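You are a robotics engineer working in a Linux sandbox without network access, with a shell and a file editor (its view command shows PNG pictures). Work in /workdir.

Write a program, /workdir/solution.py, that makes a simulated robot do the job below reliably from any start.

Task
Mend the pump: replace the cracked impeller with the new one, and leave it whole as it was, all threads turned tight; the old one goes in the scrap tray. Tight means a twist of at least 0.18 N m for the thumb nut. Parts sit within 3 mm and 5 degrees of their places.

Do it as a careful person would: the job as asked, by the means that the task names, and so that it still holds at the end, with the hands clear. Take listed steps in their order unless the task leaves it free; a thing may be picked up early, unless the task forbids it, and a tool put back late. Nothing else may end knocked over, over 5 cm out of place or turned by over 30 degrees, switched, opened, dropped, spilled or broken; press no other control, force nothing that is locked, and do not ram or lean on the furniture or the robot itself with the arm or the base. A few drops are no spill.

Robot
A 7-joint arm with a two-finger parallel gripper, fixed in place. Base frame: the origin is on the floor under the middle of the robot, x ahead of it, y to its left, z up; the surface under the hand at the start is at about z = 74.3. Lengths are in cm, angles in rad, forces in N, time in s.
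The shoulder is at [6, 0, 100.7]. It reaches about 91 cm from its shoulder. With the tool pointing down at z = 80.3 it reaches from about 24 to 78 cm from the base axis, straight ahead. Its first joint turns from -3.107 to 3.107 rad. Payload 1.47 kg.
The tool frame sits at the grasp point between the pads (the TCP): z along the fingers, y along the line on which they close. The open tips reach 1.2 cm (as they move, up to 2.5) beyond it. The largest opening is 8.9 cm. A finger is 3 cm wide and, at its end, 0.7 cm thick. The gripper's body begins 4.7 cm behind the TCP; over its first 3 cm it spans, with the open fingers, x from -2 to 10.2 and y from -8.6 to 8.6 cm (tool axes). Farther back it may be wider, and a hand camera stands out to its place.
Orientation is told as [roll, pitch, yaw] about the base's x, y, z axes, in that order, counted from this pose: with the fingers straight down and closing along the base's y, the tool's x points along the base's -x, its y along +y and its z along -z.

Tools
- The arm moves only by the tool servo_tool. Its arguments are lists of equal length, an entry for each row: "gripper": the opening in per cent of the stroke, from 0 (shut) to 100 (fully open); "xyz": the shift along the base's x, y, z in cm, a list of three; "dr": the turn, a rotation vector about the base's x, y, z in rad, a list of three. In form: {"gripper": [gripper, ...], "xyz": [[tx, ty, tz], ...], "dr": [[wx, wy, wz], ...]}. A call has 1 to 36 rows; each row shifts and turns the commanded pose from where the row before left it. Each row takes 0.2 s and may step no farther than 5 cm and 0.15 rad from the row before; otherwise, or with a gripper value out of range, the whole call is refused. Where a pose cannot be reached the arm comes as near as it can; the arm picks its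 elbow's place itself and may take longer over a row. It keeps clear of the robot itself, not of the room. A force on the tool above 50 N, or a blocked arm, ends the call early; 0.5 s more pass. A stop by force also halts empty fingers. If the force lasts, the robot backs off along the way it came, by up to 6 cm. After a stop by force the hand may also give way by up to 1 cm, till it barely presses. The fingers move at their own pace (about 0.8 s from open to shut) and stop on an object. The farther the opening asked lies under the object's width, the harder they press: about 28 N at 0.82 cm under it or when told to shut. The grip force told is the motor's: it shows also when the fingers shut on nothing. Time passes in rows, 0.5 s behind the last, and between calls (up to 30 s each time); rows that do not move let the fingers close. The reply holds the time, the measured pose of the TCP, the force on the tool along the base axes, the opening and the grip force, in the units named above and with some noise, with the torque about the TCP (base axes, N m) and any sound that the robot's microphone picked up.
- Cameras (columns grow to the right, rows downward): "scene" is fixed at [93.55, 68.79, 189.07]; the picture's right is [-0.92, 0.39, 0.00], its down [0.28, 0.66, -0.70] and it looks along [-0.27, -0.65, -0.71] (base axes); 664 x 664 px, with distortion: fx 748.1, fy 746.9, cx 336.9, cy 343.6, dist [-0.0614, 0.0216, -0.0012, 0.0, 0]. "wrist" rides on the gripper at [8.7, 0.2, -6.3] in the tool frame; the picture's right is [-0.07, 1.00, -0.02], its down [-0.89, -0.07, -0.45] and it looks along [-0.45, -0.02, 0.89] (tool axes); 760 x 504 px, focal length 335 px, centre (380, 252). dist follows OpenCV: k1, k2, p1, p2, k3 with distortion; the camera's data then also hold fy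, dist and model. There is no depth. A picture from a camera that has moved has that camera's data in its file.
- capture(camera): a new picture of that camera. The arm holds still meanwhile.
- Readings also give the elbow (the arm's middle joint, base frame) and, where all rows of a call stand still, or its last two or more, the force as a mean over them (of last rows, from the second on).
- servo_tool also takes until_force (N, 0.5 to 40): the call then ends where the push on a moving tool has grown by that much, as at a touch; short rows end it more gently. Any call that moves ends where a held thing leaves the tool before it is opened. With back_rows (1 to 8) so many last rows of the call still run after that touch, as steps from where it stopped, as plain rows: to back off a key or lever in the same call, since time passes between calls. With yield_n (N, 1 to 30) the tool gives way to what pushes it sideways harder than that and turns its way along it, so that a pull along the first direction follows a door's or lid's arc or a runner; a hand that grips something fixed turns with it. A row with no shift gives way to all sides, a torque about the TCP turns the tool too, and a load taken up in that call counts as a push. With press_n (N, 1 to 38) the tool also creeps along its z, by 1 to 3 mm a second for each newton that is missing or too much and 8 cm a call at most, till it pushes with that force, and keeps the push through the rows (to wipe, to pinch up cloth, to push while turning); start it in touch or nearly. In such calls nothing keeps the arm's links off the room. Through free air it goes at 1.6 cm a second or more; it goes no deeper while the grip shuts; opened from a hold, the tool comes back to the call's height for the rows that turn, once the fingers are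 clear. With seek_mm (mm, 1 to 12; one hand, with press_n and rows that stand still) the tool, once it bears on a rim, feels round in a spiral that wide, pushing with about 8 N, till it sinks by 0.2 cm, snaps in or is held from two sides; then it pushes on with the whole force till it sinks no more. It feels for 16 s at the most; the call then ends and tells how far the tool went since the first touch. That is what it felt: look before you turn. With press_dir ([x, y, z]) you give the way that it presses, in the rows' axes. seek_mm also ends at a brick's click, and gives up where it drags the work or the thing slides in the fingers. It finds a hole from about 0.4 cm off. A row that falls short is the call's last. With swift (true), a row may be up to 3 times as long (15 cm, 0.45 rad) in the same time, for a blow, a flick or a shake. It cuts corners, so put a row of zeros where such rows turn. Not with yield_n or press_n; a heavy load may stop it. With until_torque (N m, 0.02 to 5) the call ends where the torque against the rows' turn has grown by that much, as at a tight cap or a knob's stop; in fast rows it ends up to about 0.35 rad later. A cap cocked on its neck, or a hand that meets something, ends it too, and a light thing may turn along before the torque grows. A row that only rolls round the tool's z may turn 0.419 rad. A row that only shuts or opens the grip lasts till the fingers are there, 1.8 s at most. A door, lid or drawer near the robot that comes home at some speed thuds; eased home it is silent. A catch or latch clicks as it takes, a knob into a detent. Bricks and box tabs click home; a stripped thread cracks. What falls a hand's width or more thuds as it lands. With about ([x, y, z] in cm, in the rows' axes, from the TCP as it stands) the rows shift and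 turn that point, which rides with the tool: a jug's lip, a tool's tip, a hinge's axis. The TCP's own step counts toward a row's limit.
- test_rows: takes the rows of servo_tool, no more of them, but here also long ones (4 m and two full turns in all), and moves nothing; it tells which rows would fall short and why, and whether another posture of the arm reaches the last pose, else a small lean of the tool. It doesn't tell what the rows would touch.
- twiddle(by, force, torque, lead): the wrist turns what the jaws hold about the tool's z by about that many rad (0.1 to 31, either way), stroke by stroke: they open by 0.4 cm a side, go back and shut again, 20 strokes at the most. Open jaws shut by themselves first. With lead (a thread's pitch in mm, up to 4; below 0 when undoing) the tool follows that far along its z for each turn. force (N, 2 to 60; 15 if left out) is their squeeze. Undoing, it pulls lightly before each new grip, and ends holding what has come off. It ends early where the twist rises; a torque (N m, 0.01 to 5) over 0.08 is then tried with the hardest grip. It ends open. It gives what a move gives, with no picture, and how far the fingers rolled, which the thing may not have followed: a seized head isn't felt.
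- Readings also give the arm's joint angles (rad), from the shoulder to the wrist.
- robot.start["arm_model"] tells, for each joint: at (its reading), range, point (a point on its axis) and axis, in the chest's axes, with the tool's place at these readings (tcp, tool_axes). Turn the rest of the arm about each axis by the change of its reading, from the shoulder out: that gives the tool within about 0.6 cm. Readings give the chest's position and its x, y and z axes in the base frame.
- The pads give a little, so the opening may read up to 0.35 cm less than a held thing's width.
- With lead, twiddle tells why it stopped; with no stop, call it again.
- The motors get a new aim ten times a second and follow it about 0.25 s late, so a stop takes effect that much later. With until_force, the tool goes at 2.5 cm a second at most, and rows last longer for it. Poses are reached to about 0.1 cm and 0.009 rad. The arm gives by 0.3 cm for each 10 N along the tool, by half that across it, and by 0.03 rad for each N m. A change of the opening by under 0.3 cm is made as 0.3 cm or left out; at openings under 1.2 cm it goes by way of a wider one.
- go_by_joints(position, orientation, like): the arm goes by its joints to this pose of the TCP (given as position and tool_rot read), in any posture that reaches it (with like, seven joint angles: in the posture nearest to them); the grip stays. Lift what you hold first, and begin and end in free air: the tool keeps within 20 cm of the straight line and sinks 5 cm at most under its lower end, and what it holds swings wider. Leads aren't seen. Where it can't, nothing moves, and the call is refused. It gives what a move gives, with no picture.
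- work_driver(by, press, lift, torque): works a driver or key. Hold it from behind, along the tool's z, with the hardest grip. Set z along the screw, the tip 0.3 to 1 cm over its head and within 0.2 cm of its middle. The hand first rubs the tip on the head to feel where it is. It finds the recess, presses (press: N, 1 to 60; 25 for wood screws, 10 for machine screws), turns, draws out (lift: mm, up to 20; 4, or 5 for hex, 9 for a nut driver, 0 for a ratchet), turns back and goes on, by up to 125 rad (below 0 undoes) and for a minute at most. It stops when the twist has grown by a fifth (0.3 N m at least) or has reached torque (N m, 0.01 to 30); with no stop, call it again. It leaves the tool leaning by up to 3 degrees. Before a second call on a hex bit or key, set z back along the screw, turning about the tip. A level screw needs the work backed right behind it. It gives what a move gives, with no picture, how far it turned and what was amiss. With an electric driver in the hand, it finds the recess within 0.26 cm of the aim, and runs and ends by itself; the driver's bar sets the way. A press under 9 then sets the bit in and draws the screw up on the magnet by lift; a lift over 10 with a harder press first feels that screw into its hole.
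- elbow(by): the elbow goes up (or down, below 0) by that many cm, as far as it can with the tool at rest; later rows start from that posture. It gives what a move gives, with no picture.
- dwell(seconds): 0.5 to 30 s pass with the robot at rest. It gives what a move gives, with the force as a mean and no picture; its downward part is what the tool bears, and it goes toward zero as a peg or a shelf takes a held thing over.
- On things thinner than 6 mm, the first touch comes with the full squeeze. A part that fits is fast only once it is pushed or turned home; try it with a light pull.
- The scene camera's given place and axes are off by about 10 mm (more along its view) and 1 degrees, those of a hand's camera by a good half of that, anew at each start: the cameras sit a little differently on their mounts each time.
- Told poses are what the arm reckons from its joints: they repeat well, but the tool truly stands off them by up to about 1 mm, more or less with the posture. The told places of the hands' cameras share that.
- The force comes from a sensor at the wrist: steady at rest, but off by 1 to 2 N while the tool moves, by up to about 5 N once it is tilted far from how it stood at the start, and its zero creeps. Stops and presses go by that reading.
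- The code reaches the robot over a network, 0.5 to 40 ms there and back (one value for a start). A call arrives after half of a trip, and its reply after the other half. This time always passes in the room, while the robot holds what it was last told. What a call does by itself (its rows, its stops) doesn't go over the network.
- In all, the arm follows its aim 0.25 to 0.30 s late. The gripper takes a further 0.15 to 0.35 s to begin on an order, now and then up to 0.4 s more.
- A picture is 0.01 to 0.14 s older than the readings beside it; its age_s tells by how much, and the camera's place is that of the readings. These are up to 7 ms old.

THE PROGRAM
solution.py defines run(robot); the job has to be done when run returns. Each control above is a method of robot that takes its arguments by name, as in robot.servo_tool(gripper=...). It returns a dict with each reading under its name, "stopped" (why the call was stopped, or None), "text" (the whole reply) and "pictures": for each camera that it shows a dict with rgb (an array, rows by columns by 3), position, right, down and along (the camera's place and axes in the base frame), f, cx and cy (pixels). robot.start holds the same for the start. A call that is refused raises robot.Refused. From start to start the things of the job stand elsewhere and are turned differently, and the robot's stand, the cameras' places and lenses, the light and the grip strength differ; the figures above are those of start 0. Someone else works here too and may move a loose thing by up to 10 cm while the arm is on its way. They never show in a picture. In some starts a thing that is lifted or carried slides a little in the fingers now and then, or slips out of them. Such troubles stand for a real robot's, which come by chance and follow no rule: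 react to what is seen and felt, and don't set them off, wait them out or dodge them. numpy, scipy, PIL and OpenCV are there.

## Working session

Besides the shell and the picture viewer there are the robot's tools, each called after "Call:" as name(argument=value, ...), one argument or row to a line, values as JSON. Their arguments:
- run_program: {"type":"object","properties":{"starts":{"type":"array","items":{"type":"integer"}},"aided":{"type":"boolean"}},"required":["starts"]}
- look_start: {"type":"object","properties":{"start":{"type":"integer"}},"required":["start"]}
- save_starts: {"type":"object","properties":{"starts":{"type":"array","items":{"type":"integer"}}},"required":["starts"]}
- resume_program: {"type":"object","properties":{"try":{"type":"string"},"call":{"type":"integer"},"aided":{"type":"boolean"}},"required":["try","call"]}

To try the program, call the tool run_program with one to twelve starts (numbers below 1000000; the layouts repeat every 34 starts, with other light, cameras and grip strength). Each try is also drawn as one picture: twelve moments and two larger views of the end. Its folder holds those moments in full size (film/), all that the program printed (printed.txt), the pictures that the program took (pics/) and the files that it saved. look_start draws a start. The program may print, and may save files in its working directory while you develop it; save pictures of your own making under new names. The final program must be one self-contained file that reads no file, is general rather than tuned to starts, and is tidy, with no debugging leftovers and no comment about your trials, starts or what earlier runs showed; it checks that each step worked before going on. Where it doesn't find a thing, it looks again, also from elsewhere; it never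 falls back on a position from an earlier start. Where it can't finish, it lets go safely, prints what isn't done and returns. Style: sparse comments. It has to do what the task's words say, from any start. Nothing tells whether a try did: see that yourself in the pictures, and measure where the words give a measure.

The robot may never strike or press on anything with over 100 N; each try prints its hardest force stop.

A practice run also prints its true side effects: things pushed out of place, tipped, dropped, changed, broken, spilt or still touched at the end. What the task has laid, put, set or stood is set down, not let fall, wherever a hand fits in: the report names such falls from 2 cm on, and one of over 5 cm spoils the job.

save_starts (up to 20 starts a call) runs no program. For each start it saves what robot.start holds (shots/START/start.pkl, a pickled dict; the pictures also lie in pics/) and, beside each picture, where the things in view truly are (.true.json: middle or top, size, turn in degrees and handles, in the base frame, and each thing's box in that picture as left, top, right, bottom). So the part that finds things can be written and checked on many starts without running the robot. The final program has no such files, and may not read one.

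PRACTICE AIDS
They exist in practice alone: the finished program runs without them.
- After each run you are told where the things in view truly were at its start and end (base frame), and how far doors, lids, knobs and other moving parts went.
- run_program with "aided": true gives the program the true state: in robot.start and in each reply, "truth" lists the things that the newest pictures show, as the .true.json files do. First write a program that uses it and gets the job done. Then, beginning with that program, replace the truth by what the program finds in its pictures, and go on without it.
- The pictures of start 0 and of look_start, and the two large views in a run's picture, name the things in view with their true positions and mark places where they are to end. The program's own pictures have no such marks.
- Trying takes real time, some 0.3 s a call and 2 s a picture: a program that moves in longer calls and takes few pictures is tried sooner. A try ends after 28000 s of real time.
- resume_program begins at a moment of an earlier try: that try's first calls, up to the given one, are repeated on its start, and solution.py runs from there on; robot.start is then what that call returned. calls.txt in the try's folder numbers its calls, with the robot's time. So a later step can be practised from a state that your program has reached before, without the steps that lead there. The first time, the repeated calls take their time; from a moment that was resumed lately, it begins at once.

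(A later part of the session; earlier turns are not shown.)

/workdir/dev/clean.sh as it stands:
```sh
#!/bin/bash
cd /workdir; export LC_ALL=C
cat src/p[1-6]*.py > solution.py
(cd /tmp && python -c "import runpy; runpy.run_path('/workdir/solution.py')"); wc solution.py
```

```bash
cd /workdir && cat src/p1_shapes.py src/p2_parts.py
```

```text
"""Mends the pump: strips it, changes the impeller and builds it up again."""
from collections import namedtuple
from contextlib import suppress
from copy import copy
from functools import cached_property, partial
from itertools import chain, islice, product

import cv2
import numpy as np
from scipy import ndimage
from scipy.optimize import least_squares
from scipy.spatial.transform import Rotation

UP = np.array([0.0, 0.0, 1.0])
TOOL_DOWN = np.diag([-1.0, 1.0, -1.0])
STROKE = 8.88


def turn(vector):
    return Rotation.from_rotvec(vector).as_matrix()


def rotation_vector(matrix):
    return Rotation.from_matrix(matrix).as_rotvec()


def yaw_matrix(yaw):
    return turn(UP * yaw)


def heading(yaw):
    return np.array([np.cos(yaw), np.sin(yaw), 0.0])


def wrap(angle, period=2 * np.pi):
    return (angle + period / 2) % period - period / 2


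def unit(v):
    return v / np.maximum(np.linalg.norm(v, axis=-1, keepdims=True), 1e-9)


def at_height(point, z):
    return np.array([point[0], point[1], z], float)


def flat_distance(a, b):
    return float(np.hypot(a[0] - b[0], a[1] - b[1]))


def finger_reach(gap):
    """How far the fingertips stand beyond the TCP at this opening."""
    return float(np.interp(gap, [0, 1.8, 2.7, 4.0, 5.3, 7.1, 8.9],
                           [2.35, 2.44, 2.44, 2.33, 2.15, 1.76, 1.15]))


class Pose:
    def __init__(self, position, rotation=0.0, scale=1.0):
        self.p = np.array(position, float)
        self.R = yaw_matrix(rotation) if np.isscalar(rotation) else np.array(rotation, float)
        self.scale = scale

    @property
    def yaw(self):
        return float(np.arctan2(self.R[1, 0] - self.R[0, 1], self.R[0, 0] + self.R[1, 1]))

    @property
    def tilt(self):
        return float(np.arccos(np.clip(self.R[2, 2], -1, 1)))

    def to_world(self, points):
        return self.p + self.scale * np.asarray(points, float) @ self.R.T

    def to_local(self, points):
        return (np.asarray(points, float) - self.p) @ self.R / self.scale

    def compose(self, other):
        return Pose(self.to_world(other.p), self.R @ other.R, self.scale * other.scale)

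    def inverse(self):
        return Pose(self.to_local(np.zeros(3)), self.R.T, 1 / self.scale)

    def shifted(self, shift):
        return Pose(self.p + shift, self.R, self.scale)

    def spun(self, angle):
        return Pose(self.p, self.R @ yaw_matrix(angle), self.scale)

    def swung(self, rotation, pivot):
        return Pose(pivot + rotation @ (self.p - pivot), rotation @ self.R, self.scale)

    def nudged(self, step):
        """Shifted (0:3), turned (3:6) in its own axes, and scaled (6)."""
        return Pose(self.p + self.R @ step[:3], self.R @ turn(step[3:6]), self.scale * (1 + step[6]))


def hand_yaw(tool):
    return Pose(tool.p, tool.R @ TOOL_DOWN).yaw


# ---------------------------------------------------------------- shapes

class Shape:
    """Sample points on a thing's edges, and the solids that may hide them."""

    def __init__(self, spacing=0.25):
        self.spacing = spacing
        self.rows = np.zeros((0, 8))  # point, tangent, radius of a round outline, coaxial flag
        self.cylinders, self.boxes = [], []
        self.solids_frame = Pose(np.zeros(3))

    def _add(self, points, tangents, radius=0.0, coaxial=False):
        extra = np.tile([radius, float(coaxial)], (len(points), 1))
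        self.rows = np.vstack([self.rows, np.hstack([points, tangents, extra])])

    def ring(self, x, z, r, y=0.0):
        count = 4 * max(4, round(1.5 * np.sqrt(r) / self.spacing))
        a = (np.arange(count) + 0.5) * 2 * np.pi / count
        self._add(np.c_[x + r * np.cos(a), y + r * np.sin(a), np.full(count, z)],
                  np.c_[-np.sin(a), np.cos(a), np.zeros(count)], coaxial=x == 0 and y == 0)

    def line(self, a, b, count, radius=0.0):
        a, b = np.array(a, float), np.array(b, float)
        t = (np.arange(count)[:, None] + 1) / (count + 1)
        self._add(a + t * (b - a), np.tile(unit(b - a), (count, 1)), radius)

    def outline(self, corners, z, count):
        for a, b in zip(corners, np.roll(corners, 1, axis=0)):
            self.line([*a, z], [*b, z], count)

    def rod(self, a, b, r, count):
        self.line(a, b, count, r)
        self.line(a, b, count, -r)

    def cylinder(self, x, r, low, high, foot=False):
        self.cylinders.append((x, r, low, high))
        self.ring(x, high, r)
        if foot:
            self.ring(x, low, r)

    def box(self, low, high):
        self.boxes.append((np.array(low, float), np.array(high, float)))

    def include(self, other, x=0.0, z=0.0):
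        shift = np.array([x, 0.0, z])
        rows = other.rows.copy()
        rows[:, :3] += shift
        rows[:, 7] *= x == 0
        self.rows = np.vstack([self.rows, rows])
        self.cylinders += [(cx + x, r, low + z, high + z) for cx, r, low, high in other.cylinders]
        self.boxes += [(low + shift, high + shift) for low, high in other.boxes]

    def only(self, chosen):
        shape = copy(self)
        shape.rows = self.rows[chosen]
        return shape

    def moved(self, frame):
        shape = copy(self)
        coaxial = self.rows[:, 7] * (abs(frame.R[2, 2]) > 0.999)
        shape.rows = np.c_[frame.to_world(self.rows[:, :3]), self.rows[:, 3:6] @ frame.R.T, self.rows[:, 6], coaxial]
        shape.solids_frame = frame
        return shape

    def distance(self, points):
        """Roughly how far each point is outside the solids."""
        p = self.solids_frame.to_local(points)
        gaps = [np.maximum(low - p, p - high).max(-1) for low, high in self.boxes]
        gaps += [np.max([np.hypot(p[..., 0] - x, p[..., 1]) - r, low - p[..., 2], p[..., 2] - high], axis=0)
                 for x, r, low, high in self.cylinders]
        return np.min(gaps, axis=0)

    def hides(self, points, eye, slack=0.04):
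        """Which points lie in or behind a solid, seen from eye (all in the shape's frame)."""
        points, eye = self.solids_frame.to_local(points), self.solids_frame.to_local(eye)
        d = eye - points
        (px, py, pz), (dx, dy, dz) = points.T, np.where(np.abs(d) < 1e-9, 1e-9, d).T
        hidden = np.zeros(len(points), bool)
        if self.cylinders:
            x, r, low, high = np.array(self.cylinders).T[:, :, None]
            a, b = (low + slack - pz) / dz, (high - slack - pz) / dz
            first, last = np.maximum(np.minimum(a, b), 0), np.minimum(np.maximum(a, b), 1)
            t = np.clip(-((px - x) * dx + py * dy) / (dx * dx + dy * dy), first, last)
            hidden |= ((first < last) & (np.hypot(px - x + t * dx, py + t * dy) < r - slack)).any(0)
        if self.boxes:
            low, high = np.array(self.boxes).transpose(1, 2, 0)[..., None]
            p, d = np.array([px, py, pz])[:, None], np.array([dx, dy, dz])[:, None]
            a, b = (low + slack - p) / d, (high - slack - p) / d
            hidden |= (np.maximum(np.minimum(a, b).max(0), 0) < np.minimum(np.maximum(a, b).min(0), 1)).any(0)
        return hidden

    def seen_from(self, eye):
        points, tangents = self.rows[:, :3], self.rows[:, 3:6]
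        return points + self.rows[:, 6:7] * unit(np.cross(tangents, eye - points)), tangents


def rectangle(x, y):
    return np.array([[x, y], [-x, y], [-x, -y], [x, -y]])


# ---------------------------------------------------------------- the pump's parts
# Nominal sizes; the pump's true scale is measured. A part's frame is at the middle of its
# foot, with x along the line of the studs (the impeller's: along its bore).

STUD, STUD_TOP = 6.4, 15.8
PLATE, IMPELLER_SEAT, SHAFT_TOP = 12.23, 12.45, 14.07
BODY, EAR = 2.29, 0.49
BOARD = (10.0, 8.0, 1.12)
SPOUT = (-1.21, -8.46)
TRAY, TRAY_FLOOR = (12.0, 10.0, 2.5), 0.4


def nut_shape():
    shape = Shape(0.2)
    shape.cylinder(0, 1.295, 0.65, 1.59, foot=True)
    shape.ring(0, 1.61, 0.302)
    shape.rod(0.55 * UP, 1.7 * UP, 1.295, 4)
    shape.cylinder(0, 0.79, 0.03, 0.61, foot=True)
    shape.ring(0, 0, 0.41)
    shape.rod(0 * UP, 0.6 * UP, 0.79, 2)
    return shape


def strainer_shape():
    shape = Shape()
    shape.cylinder(0, 2.5, 0, 2.715)
    shape.cylinder(0, 3.01, 0, 0.22)
    shape.box([-6, -0.59, 0], [6, 0.59, EAR + 0.1])
    for side in (-1, 1):
        shape.cylinder(side * STUD, 1.087, 0, EAR)
        shape.ring(side * STUD, EAR, 0.333)
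        for y in (-0.593, 0.593):
            shape.line([side * 3.0, y, EAR], [side * 5.4, y, EAR], 7)
    return shape


def housing_shape():
    shape = Shape()
    shape.cylinder(0, 4.007, 0, BODY, foot=True)
    shape.cylinder(0, 1.893, 0, 3.706)
    shape.ring(0, 3.706, 1.463)
    for side in (-1, 1):
        shape.cylinder(side * STUD, 1.004, 0, BODY, foot=True)
        shape.ring(side * STUD, BODY, 0.33)
        shape.box([side * 4.8 - 1, -0.61, 0], [side * 4.8 + 1, 0.61, BODY + 0.1])
        for y in (-0.608, 0.608):
            shape.line([side * 4.0, y, BODY], [side * 5.6, y, BODY], 5)
    x, end = SPOUT
    shape.rod([x, -4.2, 1.19], [x, end, 1.19], 1.145, 12)
    shape.box([x - 0.8, end, 0.5], [x + 0.8, -3.6, 1.9])
    return shape


def impeller_shape():
    shape = Shape()
    shape.outline(rectangle(0.461, 0.327), 2.63, 5)
    shape.cylinder(0, 2.895, 0, 0.305, foot=True)
    shape.cylinder(0, 0.905, 0, 2.53)
    shape.cylinder(0, 0.808, 0, 2.63)
    for k in range(6):
        vane = [r * heading(k * np.pi / 3 + a) + 1.53 * UP for r, a in ((1, -0.018), (1.96, 0.083), (2.85, 0.333))]
        for a, b in zip(vane, vane[1:]):
            side = 0.13 * np.cross(UP, unit(b - a))
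            shape.line(a + side, b + side, 3)
            shape.line(a - side, b - side, 3)
    return shape


def motor_shape():
    shape = Shape()
    shape.cylinder(0, 5.99, 11.06, PLATE, foot=True)
    shape.cylinders.append((0, 5.3, 0, 11.5))
    shape.outline(rectangle(*BOARD[:2]), BOARD[2], 20)
    shape.box([-BOARD[0], -BOARD[1], -5], BOARD)
    for side in (-1, 1):
        shape.box([side * 6.3 - 0.9, -4, 0], [side * 6.3 + 0.9, 4, 6.1])
        shape.box([side * 6.39 - 1.39, -1.42, 11.3], [side * 6.39 + 1.39, 1.42, PLATE + 0.1])
        shape.line([side * 7.78, -0.9, PLATE], [side * 7.78, 0.9, PLATE], 4)
        for y in (-1.42, 1.42):
            shape.line([side * 6.0, y, PLATE], [side * 7.4, y, PLATE], 4)
    return shape


def tray_shape():
    shape = Shape()
    x, y, z = np.multiply(TRAY, [0.5, 0.5, 1])
    for side in (-1, 1):
        shape.box([side * (x - 0.4) - 0.4, -y, 0], [side * (x - 0.4) + 0.4, y, z])
        shape.box([-x, side * (y - 0.4) - 0.4, 0], [x, side * (y - 0.4) + 0.4, z])
    return shape


class Stance:
    """A way for a thing to rest, in an upright frame on the support under the place to grip.
    period: the turn after which it is the same; width, tips: the grip's size and the fingertips'
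    height; aliases: turns that look alike; detail: picks the edge points that tell these apart."""

    def __init__(self, shape, period, width=0.0, tips=0.0, aliases=(0.0,), detail=None):
        self.shape, self.period, self.width, self.tips, self.aliases = shape, period, width, tips, aliases
        self.detail = shape.only(detail(*shape.rows[:, :2].T)) if detail else shape
        self.height = shape.rows[:, 2].max()
        self.span = np.linalg.norm(shape.rows[:, :2], axis=1).max()
        self.tilt = self.waist = 0.0


def toppled(shape, tilt, waist, width, period=2 * np.pi, spin=0.0):
    """The stance of a thing turned about y by tilt, to be gripped round its axis at the waist."""
    turned = turn([0, tilt, 0]) @ yaw_matrix(spin)
    frame = Pose(-waist * turned[:, 2], turned)
    lift = -frame.to_world(shape.rows[:, :3])[:, 2].min()
    stance = Stance(shape.moved(frame.shifted(lift * UP)), period, width, max(lift - 0.9, 0.3))
    stance.tilt, stance.waist = tilt, lift
    return stance


class Part:
    def __init__(self, name, stances, x, z):
        self.name, self.stances, self.seat = name, stances, Pose([x, 0, z])
        self.upright = self.stance = stances[0]
        self.pose = self.in_hand = self.colour = None
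        self.misses = []  # places where it was thought to be, and was not


def on_spout(x, y):
    return (y < -4.1) & (x == SPOUT[0])


def make_nut(side):
    shape = nut_shape()
    stances = [Stance(shape, 0.0, 2.56, 0.35), toppled(shape, np.pi, 1.13, 2.56, 0.0),
               toppled(shape, np.pi / 2, 1.13, 2.56), toppled(shape, 0.89, 1.13, 2.56)]
    return Part("thumb nut", stances, side * STUD, PLATE + BODY + EAR)


def make_strainer():
    underside = strainer_shape()
    underside.ring(0, 0, 3.01)
    underside.ring(0, 0, 2.1)
    underside.rows[underside.rows[:, 2] == EAR, 2] = 0
    stances = [Stance(strainer_shape(), np.pi, 5.2, 1.0), toppled(underside, np.pi, 0.1, 6.0, np.pi)]
    return Part("strainer", stances, 0, PLATE + BODY)


def make_housing():
    return Part("housing", [Stance(housing_shape(), 2 * np.pi, 3.8, BODY + 0.22, (0.0, np.pi), on_spout)], 0, PLATE)


def make_impeller(name):
    shape = impeller_shape()
    rings = shape.only(shape.rows[:, 7] > 0)
    stances = [Stance(shape, np.pi, 1.83, 1.67, (0.0, np.pi / 3, -np.pi / 3), lambda x, y: np.hypot(x, y) < 0.6),
               toppled(rings, 2.56, 0.15, 5.75)]
    return Part(name, stances, 0, IMPELLER_SEAT)


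def make_pump(parts):
    shape = motor_shape()
    for part in parts:
        shape.include(part.upright.shape, part.seat.p[0], part.seat.p[2])
    return Stance(shape, 2 * np.pi, aliases=(0.0, np.pi), detail=on_spout)
```

```bash
cd /workdir && cat src/p3_vision.py src/p4_table.py; cat dev/tail.py dev/x1.py dev/x5.py dev/hi.sh; ls; ls runs | tail -40
```

```text
# ---------------------------------------------------------------- pictures

def fingers_shape(gap):
    """The fingers and their links, generously, in the tool's frame."""
    shape, tip = Shape(), finger_reach(gap)
    for side in (-1, 1):
        for width, half, end in ((1.0, 1.7, tip + 0.2), (1.8, 1.8, tip - 1.6), (5.5, 2.2, tip - 3.6)):
            y = sorted([side * (gap / 2 - 0.1), side * (gap / 2 + width)])
            shape.box([-half, y[0], -7.0], [half, y[1], end])
    return shape


class View:
    """A picture with its camera, and the hand as it stood then."""

    def __init__(self, picture, tool=None, gap=STROKE, mount=None):
        self.rgb = np.asarray(picture["rgb"], np.uint8)
        self.told = Pose(picture["position"],
                         np.column_stack([picture[k] for k in ("right", "down", "along")]))
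        self.focal = np.array([picture["f"], picture.get("fy", picture["f"])], float)
        self.centre = np.array([picture["cx"], picture["cy"]], float) - 0.5
        self.lens = np.array(picture.get("dist", np.zeros(5)), float)
        self.size = np.array(self.rgb.shape[1::-1])
        self.tool, self.gap = tool, gap
        self.mount = np.zeros(6) if mount is None else mount
        self.tone = np.log(cv2.GaussianBlur(self.rgb.astype(np.float32), (0, 0), 0.7) + 25)

    def camera(self, mount=None):
        return self.told.nudged(np.r_[self.mount if mount is None else mount, 0])

    def project(self, points, camera=None):
        q = (camera or self.camera()).to_local(points)
        xy = q[..., :2] / np.maximum(q[..., 2:], 0.1)
        if self.lens.any():
            k1, k2, p1, p2, k3 = self.lens
            x, y = np.clip(xy[..., 0], -2, 2), np.clip(xy[..., 1], -2, 2)
            r2 = x * x + y * y
            k = 1 + r2 * (k1 + r2 * (k2 + r2 * k3))
            xy = np.stack([x * k + 2 * p1 * x * y + p2 * (r2 + 2 * x * x),
                           y * k + 2 * p2 * x * y + p1 * (r2 + 2 * y * y)], -1)
        return xy * self.focal + self.centre

    def shows(self, points, margin=3):
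        """Which points are in the frame and not behind the fingers."""
        px = self.project(points)
        inside = ((px > margin) & (px < self.size - 1 - margin)).all(-1)
        if self.tool is not None:
            eye = self.tool.to_local(self.camera().p)
            inside &= ~fingers_shape(self.gap).hides(self.tool.to_local(points), eye)
        return inside

    def sample(self, image, px):
        px = px.astype(np.float32)
        return cv2.remap(image, px[..., 0], px[..., 1], cv2.INTER_LINEAR, borderMode=cv2.BORDER_REPLICATE)

    @cached_property
    def edge_field(self):
        """Edge direction as a double-angle vector, of length up to 1."""
        gx = cv2.Sobel(self.tone, cv2.CV_32F, 1, 0, scale=1 / 8)
        gy = cv2.Sobel(self.tone, cv2.CV_32F, 0, 1, scale=1 / 8)
        parts = np.dstack([(gx * gx - gy * gy).mean(2), (2 * gx * gy).mean(2), (gx * gx + gy * gy).mean(2)])
        parts = cv2.GaussianBlur(parts, (0, 0), 1.5)
        return parts[..., :2] / (parts[..., 2:] + 4 * np.median(parts[..., 2]) + 3e-5)


class Edges:
    """The edge points of a shape that a view should show."""

    def __init__(self, view, shape, pose):
        eye = pose.to_local(view.camera().p)
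        points, tangents = shape.seen_from(eye)
        self.keep = ~shape.hides(points, eye) & view.shows(pose.to_world(points))
        self.view, self.points, self.tangents = view, points[self.keep], tangents[self.keep]
        self.px = view.project(pose.to_world(self.points))
        self.along = unit(view.project(pose.to_world(self.points + 0.02 * self.tangents)) - self.px)
        self.normal = self.along[:, ::-1] * [1, -1]

    def match(self, reach):
        """Offset to the likeliest picture edge across each point, and its clearness (0 to 1)."""
        if not len(self.px):
            return np.zeros(0), np.zeros(0)
        steps = np.arange(-np.ceil(reach) - 1.5, np.ceil(reach) + 1.6, 0.5)
        across = self.px[:, None] + steps[:, None] * self.normal[:, None]
        profile = np.mean([self.view.sample(self.view.tone, across + k * self.along[:, None])
                           for k in (-2, -1, 0, 1, 2)], 0)
        slope = np.sqrt(((profile[:, 2:] - profile[:, :-2]) ** 2).mean(2))
        left, middle, right = slope[:, :-2], slope[:, 1:-1], slope[:, 2:]
        offset = steps[2:-2] + 0.25 * (right - left) / np.maximum(2 * middle - left - right, 1e-6)
        clear = np.where((middle >= left) & (middle > right), middle ** 2 / (middle ** 2 + 0.02 ** 2), 0)
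        merit = clear * np.sqrt(middle) * np.exp(-0.5 * (offset / (0.6 * reach)) ** 2)
        best = np.arange(len(merit)), merit.argmax(1)
        return np.where(merit[best] > 0, offset[best], 0), np.where(merit[best] > 0, clear[best], 0)


def fit(views, shape, start, spread, reaches=(7, 6, 5, 4, 4, 3, 3, 2, 2), mount_spread=None):
    """Moves a shape onto the pictures' edges. spread: how far each of Pose.nudged's seven
    values may be off. With mount_spread, the views' shared camera mount is fitted too."""
    spread = np.r_[spread, np.zeros(6) if mount_spread is None else mount_spread]
    free = np.flatnonzero(spread)
    x = np.r_[np.zeros(7), views[0].mount]
    for reach in reaches:
        pose = start.nudged(x)
        normal, gradient = np.diag(spread[free] ** -2.0), -x[free] / spread[free] ** 2
        for view in views:
            edges = Edges(view, shape, pose)
            offset, clear = edges.match(reach)
            columns = []
            for i in free:
                y = x + 1e-4 * (np.arange(13) == i)
                moved = view.project(start.nudged(y).to_world(edges.points), view.camera(y[7:] if i > 6 else None))
                columns.append(((moved - edges.px) * edges.normal).sum(1) / 1e-4)
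            jacobian = np.column_stack(columns)
            weight = clear / (1 + (offset / (0.35 * reach)) ** 2)
            normal = normal + jacobian.T @ (jacobian * weight[:, None])
            gradient = gradient + jacobian.T @ (offset * weight)
        x[free] += np.linalg.solve(normal, gradient)
        if mount_spread is not None:
            views[0].mount[:] = x[7:]
    return start.nudged(x)


def reconcile(sightings, shape, spread, mount_spread):
    """The one upright pose, and the camera mount, that best explain where each view saw the shape."""
    points, first = shape.rows[::20, :3], sightings[0][1]
    start = Pose(first.p, first.yaw, first.scale)
    seen = [view.project(pose.to_world(points)) for view, pose in sightings]
    spread = np.r_[spread, mount_spread]

    def misfit(weights):
        x = weights * spread
        world = start.nudged(x).to_world(points)
        return np.concatenate([(view.project(world, view.camera(x[7:])) - px).ravel()
                               for (view, _), px in zip(sightings, seen)] + [weights])

    x = spread * least_squares(misfit, np.zeros(13), loss="soft_l1").x
    sightings[0][0].mount[:] = x[7:]
    return start.nudged(x)


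def agreement(view, shape, pose):
    """The share of a shape's visible edge points that lie on an edge of the picture:
    the mean of that for all, and that for the direction in which it is least."""
    edges = Edges(view, shape, pose)
    offset, clear = edges.match(2)
    marks = clear * np.exp(-0.5 * (offset / 0.9) ** 2)
    facing = (edges.normal @ np.array([heading(a)[:2] for a in np.arange(6) * np.pi / 6]).T) ** 2
    least = (marks @ facing / (facing.sum(0) + 1)).min()
    return float(marks.sum() / max(len(marks), 0.3 * len(shape.rows)) + least) / 2


def edge_scores(view, shape, pose, shifts):
    """How well the shape lies on edges, for each shift of it from this pose."""
    edges = Edges(view, shape, pose)
    if len(edges.px) < 4:
        return np.zeros(len(shifts))
    nx, ny = edges.normal.T
    field = view.sample(view.edge_field, view.project(pose.to_world(edges.points) + shifts[:, None]))
    marks = field[..., 0] * (nx * nx - ny * ny) + field[..., 1] * 2 * nx * ny
    return marks.sum(1) / max(len(nx), 0.5 * len(shape.rows))


def square_grid(count, step):
    line = (np.arange(count) - (count - 1) / 2) * step
    return np.array([[x, y, 0.0] for x in line for y in line])


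def search(view, stance, near, radius, scales, keep, sketch=None, allowed=None):
    """Likely poses of a stance within radius of near and at its height. The wide search
    goes by the sketch, or else by the rings round an upright axis, and where allowed."""
    rings = stance.shape.rows[:, 7] > 0
    sketch = sketch or (Stance(stance.shape.only(rings), 0.0) if rings.any() else stance)
    yaws = np.arange(0, sketch.period, min(1.4 / sketch.span, 0.42)) if sketch.period else [0.0]
    eye, level = view.camera().p, near[2] + sketch.shape.rows[:, 2].mean()
    tile, peaks = min(2 * radius, max(0.25 * (eye[2] - level), 1)), []
    for shift in square_grid(int(np.ceil(2 * radius / tile)), tile):
        centre = near + shift
        px = view.project(at_height(centre, level))
        if np.linalg.norm(shift) > radius + tile / 2 or (np.abs(px - view.size / 2) > view.size / 2 + 30).any():
            continue
        step = max(2.2 * np.linalg.norm(at_height(centre, level) - eye) / view.focal[0], 0.06)
        shifts = square_grid(int(np.ceil(tile / step)), step)
        if allowed:
            shifts = shifts[allowed(at_height(centre, level) + shifts)]
        for scale in scales if len(shifts) else []:
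            for yaw in yaws:
                scores = edge_scores(view, sketch.shape, Pose(centre, yaw, scale), shifts)
                peaks.append((scores.max(), centre + shifts[scores.argmax()], scale, step))
    found = []
    for _, centre, scale, step in sorted(peaks, key=lambda peak: -peak[0]):
        if len(found) == keep:
            break
        if any(flat_distance(centre, other.p) < 3 * step for other in found):
            continue
        shifts = square_grid(5, 0.6 * step)
        yaws = np.arange(0, stance.period, np.clip(1.2 * step / stance.span, 0.04, 0.15)) if stance.period else [0.0]
        table = np.array([edge_scores(view, stance.shape, Pose(centre, yaw, scale), shifts) for yaw in yaws])
        i, j = np.unravel_index(table.argmax(), table.shape)
        found.append(Pose(centre + shifts[j], yaws[i], scale))
    return found


def turned_right(view, stance, pose):
    """Of the turns that look alike, the one that the telling detail bears out."""
    return max((pose.spun(alias) for alias in stance.aliases), key=lambda other: agreement(view, stance.detail, other))


def colours(view, points):
    """Two hue values and, counting less, the brightness at each point."""
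    red, green, blue = view.sample(view.tone, view.project(points)[None])[0].T
    return np.c_[np.tanh(1.5 * (red - green)), np.tanh(green - blue), 0.2 * green]


def colours_inside(view, shape, pose):
    points = shape.rows[:, :3]
    points = pose.to_world(0.75 * points + 0.25 * points.mean(0))
    return colours(view, points)[view.shows(points)]


def likeness(seen, colour):
    return 1 / (1 + (np.linalg.norm(seen - colour, axis=-1) / 0.3) ** 4)


def find_in_hand(view, stance, expected):
    """A held part's pose, which may have slid or swung between the pads; None if it is not made out."""
    tool, shape = view.tool, stance.shape
    pivot = tool.to_world(UP * (finger_reach(view.gap) - 0.5))
    shifts = square_grid(21, 0.1)[:, [0, 2, 1]] @ tool.R.T
    tried = []
    for swing in np.arange(-6, 7) * 0.06:
        for twist in np.arange(-4, 5) * 0.03 if stance.period else [0.0]:
            pose = expected.swung(turn(tool.R[:, 1] * swing) @ turn(expected.R[:, 2] * twist), pivot)
            scores = edge_scores(view, shape, pose, shifts)
            tried.append((scores.max(), pose.shifted(shifts[scores.argmax()])))
    slid = [pose for _, pose in sorted(tried, key=lambda entry: -entry[0])[:4]]
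    spin = 0.05 * bool(stance.period)
    steady = [fit([view], shape, start, [0.3, 0.3, 0.3, 0, 0, spin, 0])
              for start in (expected, Pose(slid[0].p, expected.R, expected.scale))]
    loose = [fit([view], shape, start, [0.3, 0.3, 0.3, 0.05, 0.05, spin, 0]) for start in slid]
    merits = [agreement(view, shape, pose) - 0.03 * (pose in loose) for pose in steady + loose]
    return (steady + loose)[np.argmax(merits)] if max(merits) > 0.4 else None


# ---------------------------------------------------------------- the table

class Plan:
    """A grid of cells on a level plane round the pump, in the pump's axes."""
    CELL, HALF = 0.5, 50.0

    def __init__(self, pump, lift=0.0):
        self.frame = Pose(pump.p + lift * UP, pump.yaw)
        line = np.arange(-self.HALF, self.HALF, self.CELL)
        self.local = np.dstack([*np.meshgrid(line, line, indexing="ij"), np.zeros((len(line),) * 2)])
        self.points = self.frame.to_world(self.local)

    def read(self, view, image):
        """The picture's values at the cells, and which cells it shows."""
        seen = view.shows(self.points.reshape(-1, 3)).reshape(self.points.shape[:2])
        return view.sample(image, view.project(self.points)), seen

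    def lookup(self, cells, points):
        index = np.round((self.frame.to_local(points)[..., :2] + self.HALF) / self.CELL).astype(int)
        index = np.clip(index, 0, len(cells) - 1)
        return cells[index[..., 0], index[..., 1]]

    def distance(self, point):
        return np.linalg.norm((self.points - point)[..., :2], axis=-1)

    def share(self, cells, radius):
        return ndimage.gaussian_filter(cells.astype(float), radius / self.CELL)

    def clearance(self, free):
        return self.CELL * ndimage.distance_transform_edt(np.pad(free[1:-1, 1:-1], 1))


def board_distance(pump, points):
    outside = np.abs(pump.to_local(points)[..., :2]) - BOARD[:2]
    return pump.scale * np.linalg.norm(np.maximum(outside, 0), axis=-1)


def plain_cells(view, pump):
    """The cells that this view shows as plain table joined to that round the pump, and all that it shows."""
    plan = Plan(pump)
    smooth = cv2.GaussianBlur(view.tone, (0, 0), 1.2)
    slope = np.sqrt(sum((cv2.Sobel(smooth, cv2.CV_32F, *d, scale=1 / 8) ** 2).mean(2) for d in ((1, 0), (0, 1))))
    slope, seen = plan.read(view, cv2.dilate(slope, np.ones((5, 5))))
    tone, _ = plan.read(view, smooth)
    tower = Shape()
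    tower.cylinder(0, 7.0, 0, 17.0)
    seen &= ~tower.hides(pump.to_local(plan.points).reshape(-1, 3), pump.to_local(view.camera().p)).reshape(seen.shape)
    plain = seen & (slope < 0.014)
    beside = plain & (np.abs(board_distance(pump, plan.points) - 5) < 3)
    if beside.sum() < 100:
        return plain & False, seen & False
    change = tone - np.median(tone[beside], axis=0)
    light = change.mean(2)
    plain &= (np.abs(change - light[..., None]).max(2) < 0.07) & (np.abs(light) < 0.6)
    labels, _ = ndimage.label(ndimage.binary_opening(plain, iterations=2))
    counts = np.bincount(labels[beside], minlength=2)
    return (labels > 0) & np.isin(labels, np.flatnonzero(counts > 0.1 * beside.sum())), seen


def find_tray(view, pump):
    """The pose of the red tray, with x along its length."""
    plan = Plan(pump, lift=0.7 * TRAY[2])
    tone, seen = plan.read(view, view.tone)
    red = seen & (tone[..., 0] - tone[..., 1] > 0.42) & (tone[..., 0] - tone[..., 2] > 0.25)
    labels, count = ndimage.label(ndimage.binary_opening(ndimage.binary_closing(red), iterations=2))
    best, least = None, 3.5
    for label in range(1, count + 1):
        cells = labels == label
        if not seen[ndimage.binary_dilation(cells, iterations=2)].all():
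            continue
        (u, v), size, angle = cv2.minAreaRect(plan.local[cells][:, :2].astype(np.float32))
        misfit = np.abs(np.sort(size)[::-1] - TRAY[:2]).sum()
        if misfit < least and cells.sum() * plan.CELL ** 2 > 0.6 * np.prod(size):
            yaw = pump.yaw + np.radians(angle + 90 * (size[0] < size[1]))
            best, least = Pose(at_height(plan.frame.to_world([u, v, 0]), pump.p[2]), yaw), misfit
    return best




import pickle,time,sys,traceback,base64,zlib,json
LOG=open('log.txt','w',buffering=1)
def log(*a): print(*a,file=LOG)
SKIP=('t','position','tool_rot','wrist_force','ft_torque','finger_gap','gripper_force','joint angles','elbow','chest position','chest axes',"joints allow a turn about the tool's z of",'mean force','stops so far')
class Spy:
    def __init__(s,r): s.r=r; s.start=r.start; s.Refused=r.Refused; s.n=0
    def __getattr__(s,name):
        def f(**k):
            try: l=getattr(s.r,name)(**k)
            except s.Refused as e: log('  REFUSED',name,str(e)[:150]); raise
            s.n+=1
            if name=='capture': log('  #%d capture'%s.n); return l
            if 'position' not in l: log('  #%d'%s.n,name,l['text']); return l
            o={a[-6:]:np.round(b,2).tolist() for a,b in k.items() if a not in('gripper','xyz','dr','like','orientation')}
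            d=np.round(np.r_[np.sum(k['xyz'],0),np.sum(k['dr'],0)[2]],2).tolist() if 'xyz' in k else ''
            log('  #%d'%s.n,name[:5],len(k.get('xyz',[])),d,o or '','t',l['t'],'p',l['position'],'r',l['tool_rot'],'F',l['wrist_force'],'T',l['ft_torque'][2],'gap',l['finger_gap'],l['gripper_force'],'q',np.round(l['joint angles'],1).tolist(),[x[:110] for x in l['text'].split('\n') if x.split(':')[0] not in SKIP] or '')
            return l
        return f
Pose.__repr__=lambda s:'<%s yaw %.1f tilt %.1f s %.3f>'%(s.p.round(2).tolist(),np.degrees(s.yaw),np.degrees(s.tilt),s.scale)
Part.__repr__=lambda s:s.name+('' if not s.seat.p[0] else 'AB'[int(s.seat.p[0]>0)])
Stance.__repr__=lambda s:'st%.2f'%s.tilt
Grip.__repr__=lambda s:'G(%.2f,%.2f,%.2f)'%s
Sighting.__repr__=lambda s:'%.2f %s %s'%s
def enc(x,parts):
    if isinstance(x,Pose): return ('P',x.p,x.R,x.scale)
    if isinstance(x,Part): return ('T',parts.index(x))
    if isinstance(x,Stance): return ('S',[(i,p.stances.index(x)) for i,p in enumerate(parts) if x in p.stances][0])
    if isinstance(x,dict): return ('D',[(enc(k,parts),enc(v,parts)) for k,v in x.items()])
    if isinstance(x,(list,tuple,set)): return ('L',type(x).__name__,[enc(v,parts) for v in x])
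    if isinstance(x,np.ndarray) and x.size>999 and x.dtype==float: x=np.round(x*128).astype(np.float16)/128
    return ('V',x)
def dec(x,parts):
    if x[0]=='P': return Pose(*x[1:])
    if x[0]=='T': return parts[x[1]]
    if x[0]=='S': return parts[x[1][0]].stances[x[1][1]]
    if x[0]=='D': return {dec(k,parts):dec(v,parts) for k,v in x[1]}
    if x[0]=='L': return dict(list=list,tuple=tuple,set=set)[x[1]](dec(v,parts) for v in x[2])
    return x[1].astype(float) if getattr(x[1],'dtype',0)==np.float16 else x[1]
def dump(j):
    P=j.bench.parts; keep=lambda o,skip:enc({k:v for k,v in vars(o).items() if k not in skip and not isinstance(v,Shape)},P)
    st=dict(step=STEP[0],bench=keep(j.bench,('whole','plan')),arm=keep(j.arm,('robot','reading')),parts=[keep(p,()) for p in P])
    open('state_%d.bin'%j.robot.n,'wb').write(zlib.compress(pickle.dumps(st)))
def restore(robot,blob,n):
    st=pickle.loads(zlib.decompress(base64.b64decode(blob))); spy=Spy(robot); spy.n=n
    if 'position' not in spy.start: spy.start=spy.dwell(seconds=0.5)
    spy.start=dict(spy.start,pictures={'wrist':dict(rgb=np.zeros((9,9,3)),position=[0,0,0],right=[1,0,0],down=[0,1,0],along=[0,0,1],f=1,cx=1,cy=1)})
    j=RealJob(spy); P=j.bench.parts; vars(j.bench).update(dec(st['bench'],P)); vars(j.arm).update(dec(st['arm'],P)); j.bench.plan=Plan(j.bench.pump)
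    for p,s in zip(P,st['parts']): vars(p).update(dec(s,P))
    FIRST[0]=st['step']
    return j
STEP=[0]; FIRST=[0]; RealJob=Job
def sh(x): return x.round(2).tolist() if isinstance(x,np.ndarray) else round(float(x),2) if isinstance(x,float) else '' if isinstance(x,View) else [sh(y) for y in x if not isinstance(y,View)] if type(x) in (list,tuple) else x
def trace(cls,name):
    f=getattr(cls,name)
    def g(self,*a,**k):
        if name not in RESULT: log('>',name,*map(sh,a),'@',self.robot.n)
        if name in SAVE: dump(self)
        t=time.process_time(); r=f(self,*a,**k); t=time.process_time()-t
        if name in RESULT: log('<',name,*map(sh,a),'=',sh(r),'(%.1fs)'%t if t>1 else '',Pose([0,0,0],TOOL_DOWN).compose(a[0].in_hand) if name=='check_grip' else '')
        if name=='survey': log('< survey',self.bench.pump,self.arm.mount.round(3),'tray',self.bench.tray,'new',self.bench.new.pose)
        return r
    setattr(cls,name,g)
RESULT=('seek','choose_spot','check_grip','choose_grip','can_turn','hover','close_on','set_down','is_square')
SAVE=('unseat','park','come_over','insert','start_nut','tighten','press_home','turn_over','scrap','withdraw')
for _n in SAVE+RESULT+('survey','run_down','locate'): trace(Job if hasattr(Job,_n) else Bench,_n)
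_steps=Job.steps
def _logged(self):
    def wrapstep(i,name,step):
        def g():
            STEP[0]=i; log('=== STEP',i,name,'@',self.robot.n)
            try: step()
            except Trouble as e: log('!!!',type(e).__name__,e); print('#%d'%self.robot.n,'step',i,e); raise
        return name,g
    return [wrapstep(i,*s) for i,s in enumerate(_steps(self))][FIRST[0]:]
Job.steps=_logged
real_run=run
def run(robot):
    global Job
    if 'BLOB' in globals():
        Job=lambda r: restore(r,BLOB,CALL); real_run(robot)
    else: real_run(Spy(robot))
PDROP={'thumb nut':0.5}; PELSE=0.5
_fly=Arm.fly; RNG=[None]; COUNT={}; DROPS=[]
def fly(self,target):
    part=self.held
    if part and flat_distance(target.p,self.tool.p)>6:
        rng=RNG[0]=RNG[0] or np.random.default_rng(int(abs(self.mount[:3]).sum()*1e5))
        if rng.random()<PDROP.get(part.name,PELSE) and COUNT.get(STEP[0],0)<2:
            COUNT[STEP[0]]=COUNT.get(STEP[0],0)+1
            d=(target.p-self.tool.p)*rng.uniform(0.0,1.0); n=int(np.linalg.norm(d)/2.0)+4
            tilt=heading(rng.uniform(0,6.3))*rng.uniform(0.0,0.2)
            self.robot.servo_tool(gripper=[0.0]*(n-3)+[min(100,100*(self.gap+1.5)/STROKE)]*3,xyz=[(d/n).tolist()]*n,dr=[(tilt/n).tolist()]*n)
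            r=dict(self.robot.servo_tool(gripper=[0.0],xyz=[[0,0,0]],dr=[[0,0,0]]),stopped='left the tool'); log('SIMULATED DROP'); DROPS.append(STEP[0]); self.note(r)
    return _fly(self,target)
Arm.fly=fly
_print=print
def print(*a,**k):
    if 'file' in k or 'slipped' not in str(a[-1]): _print(*[str(x)[:110] for x in a] if 'file' not in k else a,**k)
_wd=Job.withdraw
def withdraw(self):
    _wd(self); log('TRUTH',[(t['name'],t['centre'],t.get('tilt')) for t in self.robot.capture(camera='scene').get('truth',[]) if 'centre' in t])
Job.withdraw=withdraw
def run(robot):
    real_run(Spy(robot)); print('drops in steps',*DROPS)
#!/bin/bash
# hi.sh run from-call lines
awk -v n="$2" '$1=="#"n{f=1} f' /workdir/runs/$1/log.txt | grep -v "^  #" | sed -E 's/ s [0-9.]+>/>/; s/thumb //; s/ impeller//; s/, /,/g; s/ tilt 0.0//; s/ \([0-9.]+s\)//; s/ +/ /g; s/\[G.*\] =/../' | grep -v -E "^< (hover|close_on|is_square|set_down).*= True|^> (locate|come_over)|True \[st.*= (-|0\.[0-2])" | head -$3 | cut -c1-110
dev
pics
runs
shots
solution.py
src
src_bak1
src_bak2
src_bak3
start0
v
021_start11
021_start12
021_start14
021_start16
021_start17
021_start18
021_start2
021_start25
021_start4
021_start8
021_start9
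022_start0
022_start11
022_start13
022_start15
023_start1
023_start19
023_start20
023_start21
023_start22
023_start23
023_start24
023_start26
023_start27
023_start28
023_start29
023_start7
024_start29
025_start29
026_start29
027_start1001
027_start2002
028_start102
028_start105
028_start108
028_start111
028_start114
028_start117
028_start120
028_start123
```

```bash
cd /workdir && dev/clean.sh && for s in 123 108; do echo == $s; grep -n -E "SIMULATED|=== STEP|!!!|TRUTH" runs/028_start$s/log.txt | cut -c1-600 | head -40; ls runs/028_start$s; ls runs/028_start$s/pics | tail -4; done; cat dev/tools.py dev/lib.py
```

```text
 1744  9062 79561 solution.py
== 123
1:=== STEP 0 find the pump, the new impeller and the tray @ 0
27:=== STEP 1 take off the first thumb nut @ 20
89:=== STEP 2 take off the second thumb nut @ 74
148:SIMULATED DROP
150:!!! Mishap the thumb nut slipped from the fingers
151:=== STEP 2 take off the second thumb nut @ 128
166:=== STEP 3 take off the strainer @ 135
193:=== STEP 4 take off the housing @ 154
217:=== STEP 5 put the cracked impeller in the tray @ 170
247:SIMULATED DROP
249:!!! Mishap the cracked impeller slipped from the fingers
250:=== STEP 5 put the cracked impeller in the tray @ 194
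302:=== STEP 6 fit the new impeller @ 228
374:=== STEP 7 fit the housing @ 284
400:SIMULATED DROP
402:!!! Mishap the housing slipped from the fingers
403:=== STEP 7 fit the housing @ 300
429:SIMULATED DROP
431:!!! Mishap the housing slipped from the fingers
432:=== STEP 7 fit the housing @ 315
867:!!! Mishap the hand can't get at the housing
868:=== STEP 7 fit the housing @ 535
1299:!!! Mishap the hand can't get at the housing
1300:=== STEP 7 fit the housing @ 753
1731:!!! Mishap the hand can't get at the housing
1732:=== STEP 7 fit the housing @ 971
2163:!!! Mishap the hand can't get at the housing
2164:=== STEP 7 fit the housing @ 1189
2599:!!! Mishap the hand can't get at the housing
2600:=== STEP 7 fit the housing @ 1409
3033:!!! Mishap the hand can't get at the housing
3036:TRUTH [('new impeller', [61.6, -27.8, 88.2], 0), ('pump housing', [75.4, 2.7, 76.2], 180), ('pump strainer', [55.3, -7.1, 75.7], 0), ('thumb nut', [61.7, -7.8, 75.1], 0), ('thumb nut', [72.7, -18.1, 75.6], 90), ('cracked impeller', [51.5, -44.1, 76.3], 145), ('leaflet', [91.9, -25.4, 86.6], 0), ('scrap tray', [51.1, -43.7, 75.6], 0)]
calls.txt
film
film.png
log.txt
pics
printed.txt
solution.py
state_1189.bin
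state_124.bin
state_128.bin
state_135.bin
state_1409.bin
state_147.bin
state_154.bin
state_1628.bin
state_163.bin
state_170.bin
state_175.bin
state_194.bin
state_20.bin
state_228.bin
state_242.bin
state_264.bin
state_284.bin
state_296.bin
state_300.bin
state_311.bin
state_315.bin
state_535.bin
state_67.bin
state_74.bin
state_753.bin
state_971.bin
996_wrist.json
996_wrist.png
999_wrist.json
999_wrist.png
== 108
1:=== STEP 0 find the pump, the new impeller and the tray @ 0
26:=== STEP 1 take off the first thumb nut @ 20
98:=== STEP 2 take off the second thumb nut @ 84
159:SIMULATED DROP
161:!!! Mishap the thumb nut slipped from the fingers
162:=== STEP 2 take off the second thumb nut @ 140
470:!!! Mishap the hand can't get at the thumb nut
471:=== STEP 2 take off the second thumb nut @ 298
739:!!! Mishap the hand can't get at the thumb nut
740:=== STEP 2 take off the second thumb nut @ 436
1005:!!! Mishap the hand can't get at the thumb nut
1006:=== STEP 2 take off the second thumb nut @ 572
1323:!!! Mishap the hand can't get at the thumb nut
1324:=== STEP 2 take off the second thumb nut @ 734
1631:!!! Mishap the hand can't get at the thumb nut
1632:=== STEP 2 take off the second thumb nut @ 890
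1941:!!! Mishap the hand can't get at the thumb nut
1942:=== STEP 2 take off the second thumb nut @ 1048
2343:!!! Mishap the hand can't get at the thumb nut
2346:TRUTH [('new impeller', [40.7, -32.2, 76.3], 0), ('pump housing', [53.2, -25.4, 88.9], 0), ('pump strainer', [55.1, -26.5, 90.7], 0), ('thumb nut', [59.3, -3.5, 75.8], 0), ('scrap tray', [50.5, -46.5, 76.2], 0), ('leaflet', [87.6, -24.9, 87.9], 0)]
calls.txt
film
film.png
log.txt
pics
printed.txt
solution.py
state_1048.bin
state_1251.bin
state_136.bin
state_140.bin
state_20.bin
state_298.bin
state_436.bin
state_572.bin
state_734.bin
state_77.bin
state_84.bin
state_890.bin
995_wrist.json
995_wrist.png
998_wrist.json
998_wrist.png
import json,glob,sys,os,pickle
from PIL import Image
def loadpic(path):
    d=json.load(open(path[:-4]+'.json')); d['rgb']=np.array(Image.open(path).convert('RGB')); return d
def draw(view,shape,pose,sc=2,crop=True,img=None,pad=15):
    e=Edges(view,shape,pose); off,cl=e.match(2)
    im=cv2.resize(view.rgb,None,fx=sc,fy=sc,interpolation=cv2.INTER_CUBIC) if img is None else img
    for p,o,c in zip(e.px,off,cl):
        good=c*np.exp(-0.5*(o/0.9)**2)
        q=np.round((p+0.5)*sc-0.5).astype(int); cv2.circle(im,tuple(int(x) for x in q),1,(0,255,0) if good>0.5 else (255,0,0),-1)
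    if crop and len(e.px):
        lo=np.maximum(e.px.min(0)-pad,0)*sc; hi=(e.px.max(0)+pad)*sc
        im=im[int(lo[1]):int(hi[1]),int(lo[0]):int(hi[0])]
    return im
def sheet(ims,out,cols=3,cell=600,labels=None):
    W=np.zeros((cell*((len(ims)+cols-1)//cols),cell*cols,3),np.uint8)
    for i,im in enumerate(ims):
        k=cell/max(im.shape[:2]); im=cv2.resize(im,(max(1,int(im.shape[1]*k)),max(1,int(im.shape[0]*k))),interpolation=cv2.INTER_AREA if k<1 else cv2.INTER_CUBIC)
        if labels: cv2.putText(im,str(labels[i]),(3,14),0,0.5,(255,0,255),1)
        W[(i//cols)*cell:(i//cols)*cell+im.shape[0],(i%cols)*cell:(i%cols)*cell+im.shape[1]]=im
    Image.fromarray(W).save(out)
import glob
exec(''.join(open(f).read() for f in sorted(glob.glob('src/p[1-6]*.py'))+['dev/tools.py']))
import time,re
Pose.__repr__=lambda s:'<%s yaw %.1f tilt %.1f s %.3f>'%(s.p.round(2).tolist(),np.degrees(s.yaw),np.degrees(s.tilt),s.scale)
def truth(s):
    T={}
    for c in ('scene','wrist'):
        for t in json.load(open(f'shots/{s}/pics/000_{c}.true.json'))['things']:
            if 'centre' in t: T.setdefault(t['name'],t)
    return T
def truepump(s):
    T=truth(s%34); tp=T['pump strainer']
    return Pose(at_height(tp['centre'],T['new impeller']['foot_top_z'][0]),np.radians(tp['yaw']),tp['size'][0]/15.06)
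def startviews(s):
    d=pickle.load(open(f'shots/{s}/start.pkl','rb'))
    tool=Pose(d['position'],Rotation.from_euler('xyz',d['tool_rot']).as_matrix()@TOOL_DOWN)
    return View(d['pictures']['wrist'],tool,d['finger_gap']),View(d['pictures']['scene']),d
def runviews(run,s):
    w,_,_=startviews(s); tic=w.told.inverse().compose(w.tool); mount=np.zeros(6); out=[]
    for f in sorted(glob.glob(f'runs/{run:03d}_start{s}/pics/*_wrist.png')):
        if '000_' in f: continue
        v=View(loadpic(f),mount=mount); v.tool=v.told.compose(tic); out.append(v)
    return out
nuts=[make_nut(k) for k in (-1,1)]; strainer=make_strainer(); housing=make_housing(); imp=make_impeller('i'); pump=make_pump(nuts+[strainer,housing])
import zlib
def dec(x):
    if x[0]=='P': return Pose(*x[1:])
    if x[0]=='T': return x[1]
    if x[0]=='D': return {dec(k):dec(v) for k,v in x[1]}
    if x[0]=='L': return [dec(v) for v in x[2]]
    return x[1]
class Run:
    """pictures of a run by call number, with the calibrated mount"""
    def __init__(s,run,start):
        s.dir=d=f'runs/{run:03d}_start{start}'; s.start=start
        fs=sorted(glob.glob(d+'/state_*.bin'),key=lambda f:int(re.findall(r'_(\d+)\.bin',f)[0]))
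        st=pickle.loads(zlib.decompress(open(fs[-1],'rb').read())); s.job=dec(st['job']); s.arm=dec(st['arm']); s.parts=[dec(p) for p in st['parts']]
        s.pump=s.job['pump']; s.lines=open(d+'/log.txt').read().split('\n')
        pics=sorted((f for f in glob.glob(d+'/pics/*.png') if '/000_' not in f),key=lambda f:int(f.split('/')[-1].split('_')[0])); s.caps={}; gap=8.88; k=0
        for i,l in enumerate(s.lines):
            m=re.search(r' gap ([\d.]+)',l)
            if m: gap=float(m[1])
            m=re.match(r'  #(\d+) capture',l)
            if m and k<len(pics): s.caps[int(m[1])]=(pics[k],gap,s.lines[i+1]); k+=1
    def view(s,n):
        f,gap,_=s.caps[n]
        if 'scene' in f: return View(loadpic(f))
        v=View(loadpic(f),gap=gap,mount=s.arm['mount'].copy()); v.tool=v.told.compose(s.arm['tool_in_camera']); return v
    def find(s,pat): return [n for n,(f,g,l) in s.caps.items() if re.search(pat,l)]
def parsepose(l):
    m=re.search(r'<\[([^\]]+)\] yaw ([-\d.]+) tilt ([\d.]+) s ([\d.]+)>',l)
    return m and Pose([float(x) for x in m[1].split(',')],np.radians(float(m[2])),float(m[4]))
HANDF=Pose([0,0,0],TOOL_DOWN)
class Fake:
    def __init__(s,start): s.start=pickle.load(open(f'shots/{start%34}/start.pkl','rb'))
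def surveyed(r):
    j=Job(Fake(r.start)); b=j.bench; b.pump=r.pump; V=[r.view(n) for n in list(r.caps)[:8]][::-1]
    for v in V+[r.view(n) for n in list(r.caps)[8:] if 'wrist' in r.caps[n][0]]*0:
        b.tray=b.tray or find_tray(v,b.pump)
    b.take_stock(V); return j,V
Stance.__repr__=lambda s:'st%.2f'%s.tilt
Sighting.__repr__=lambda s:'%.2f %s %s'%s
```

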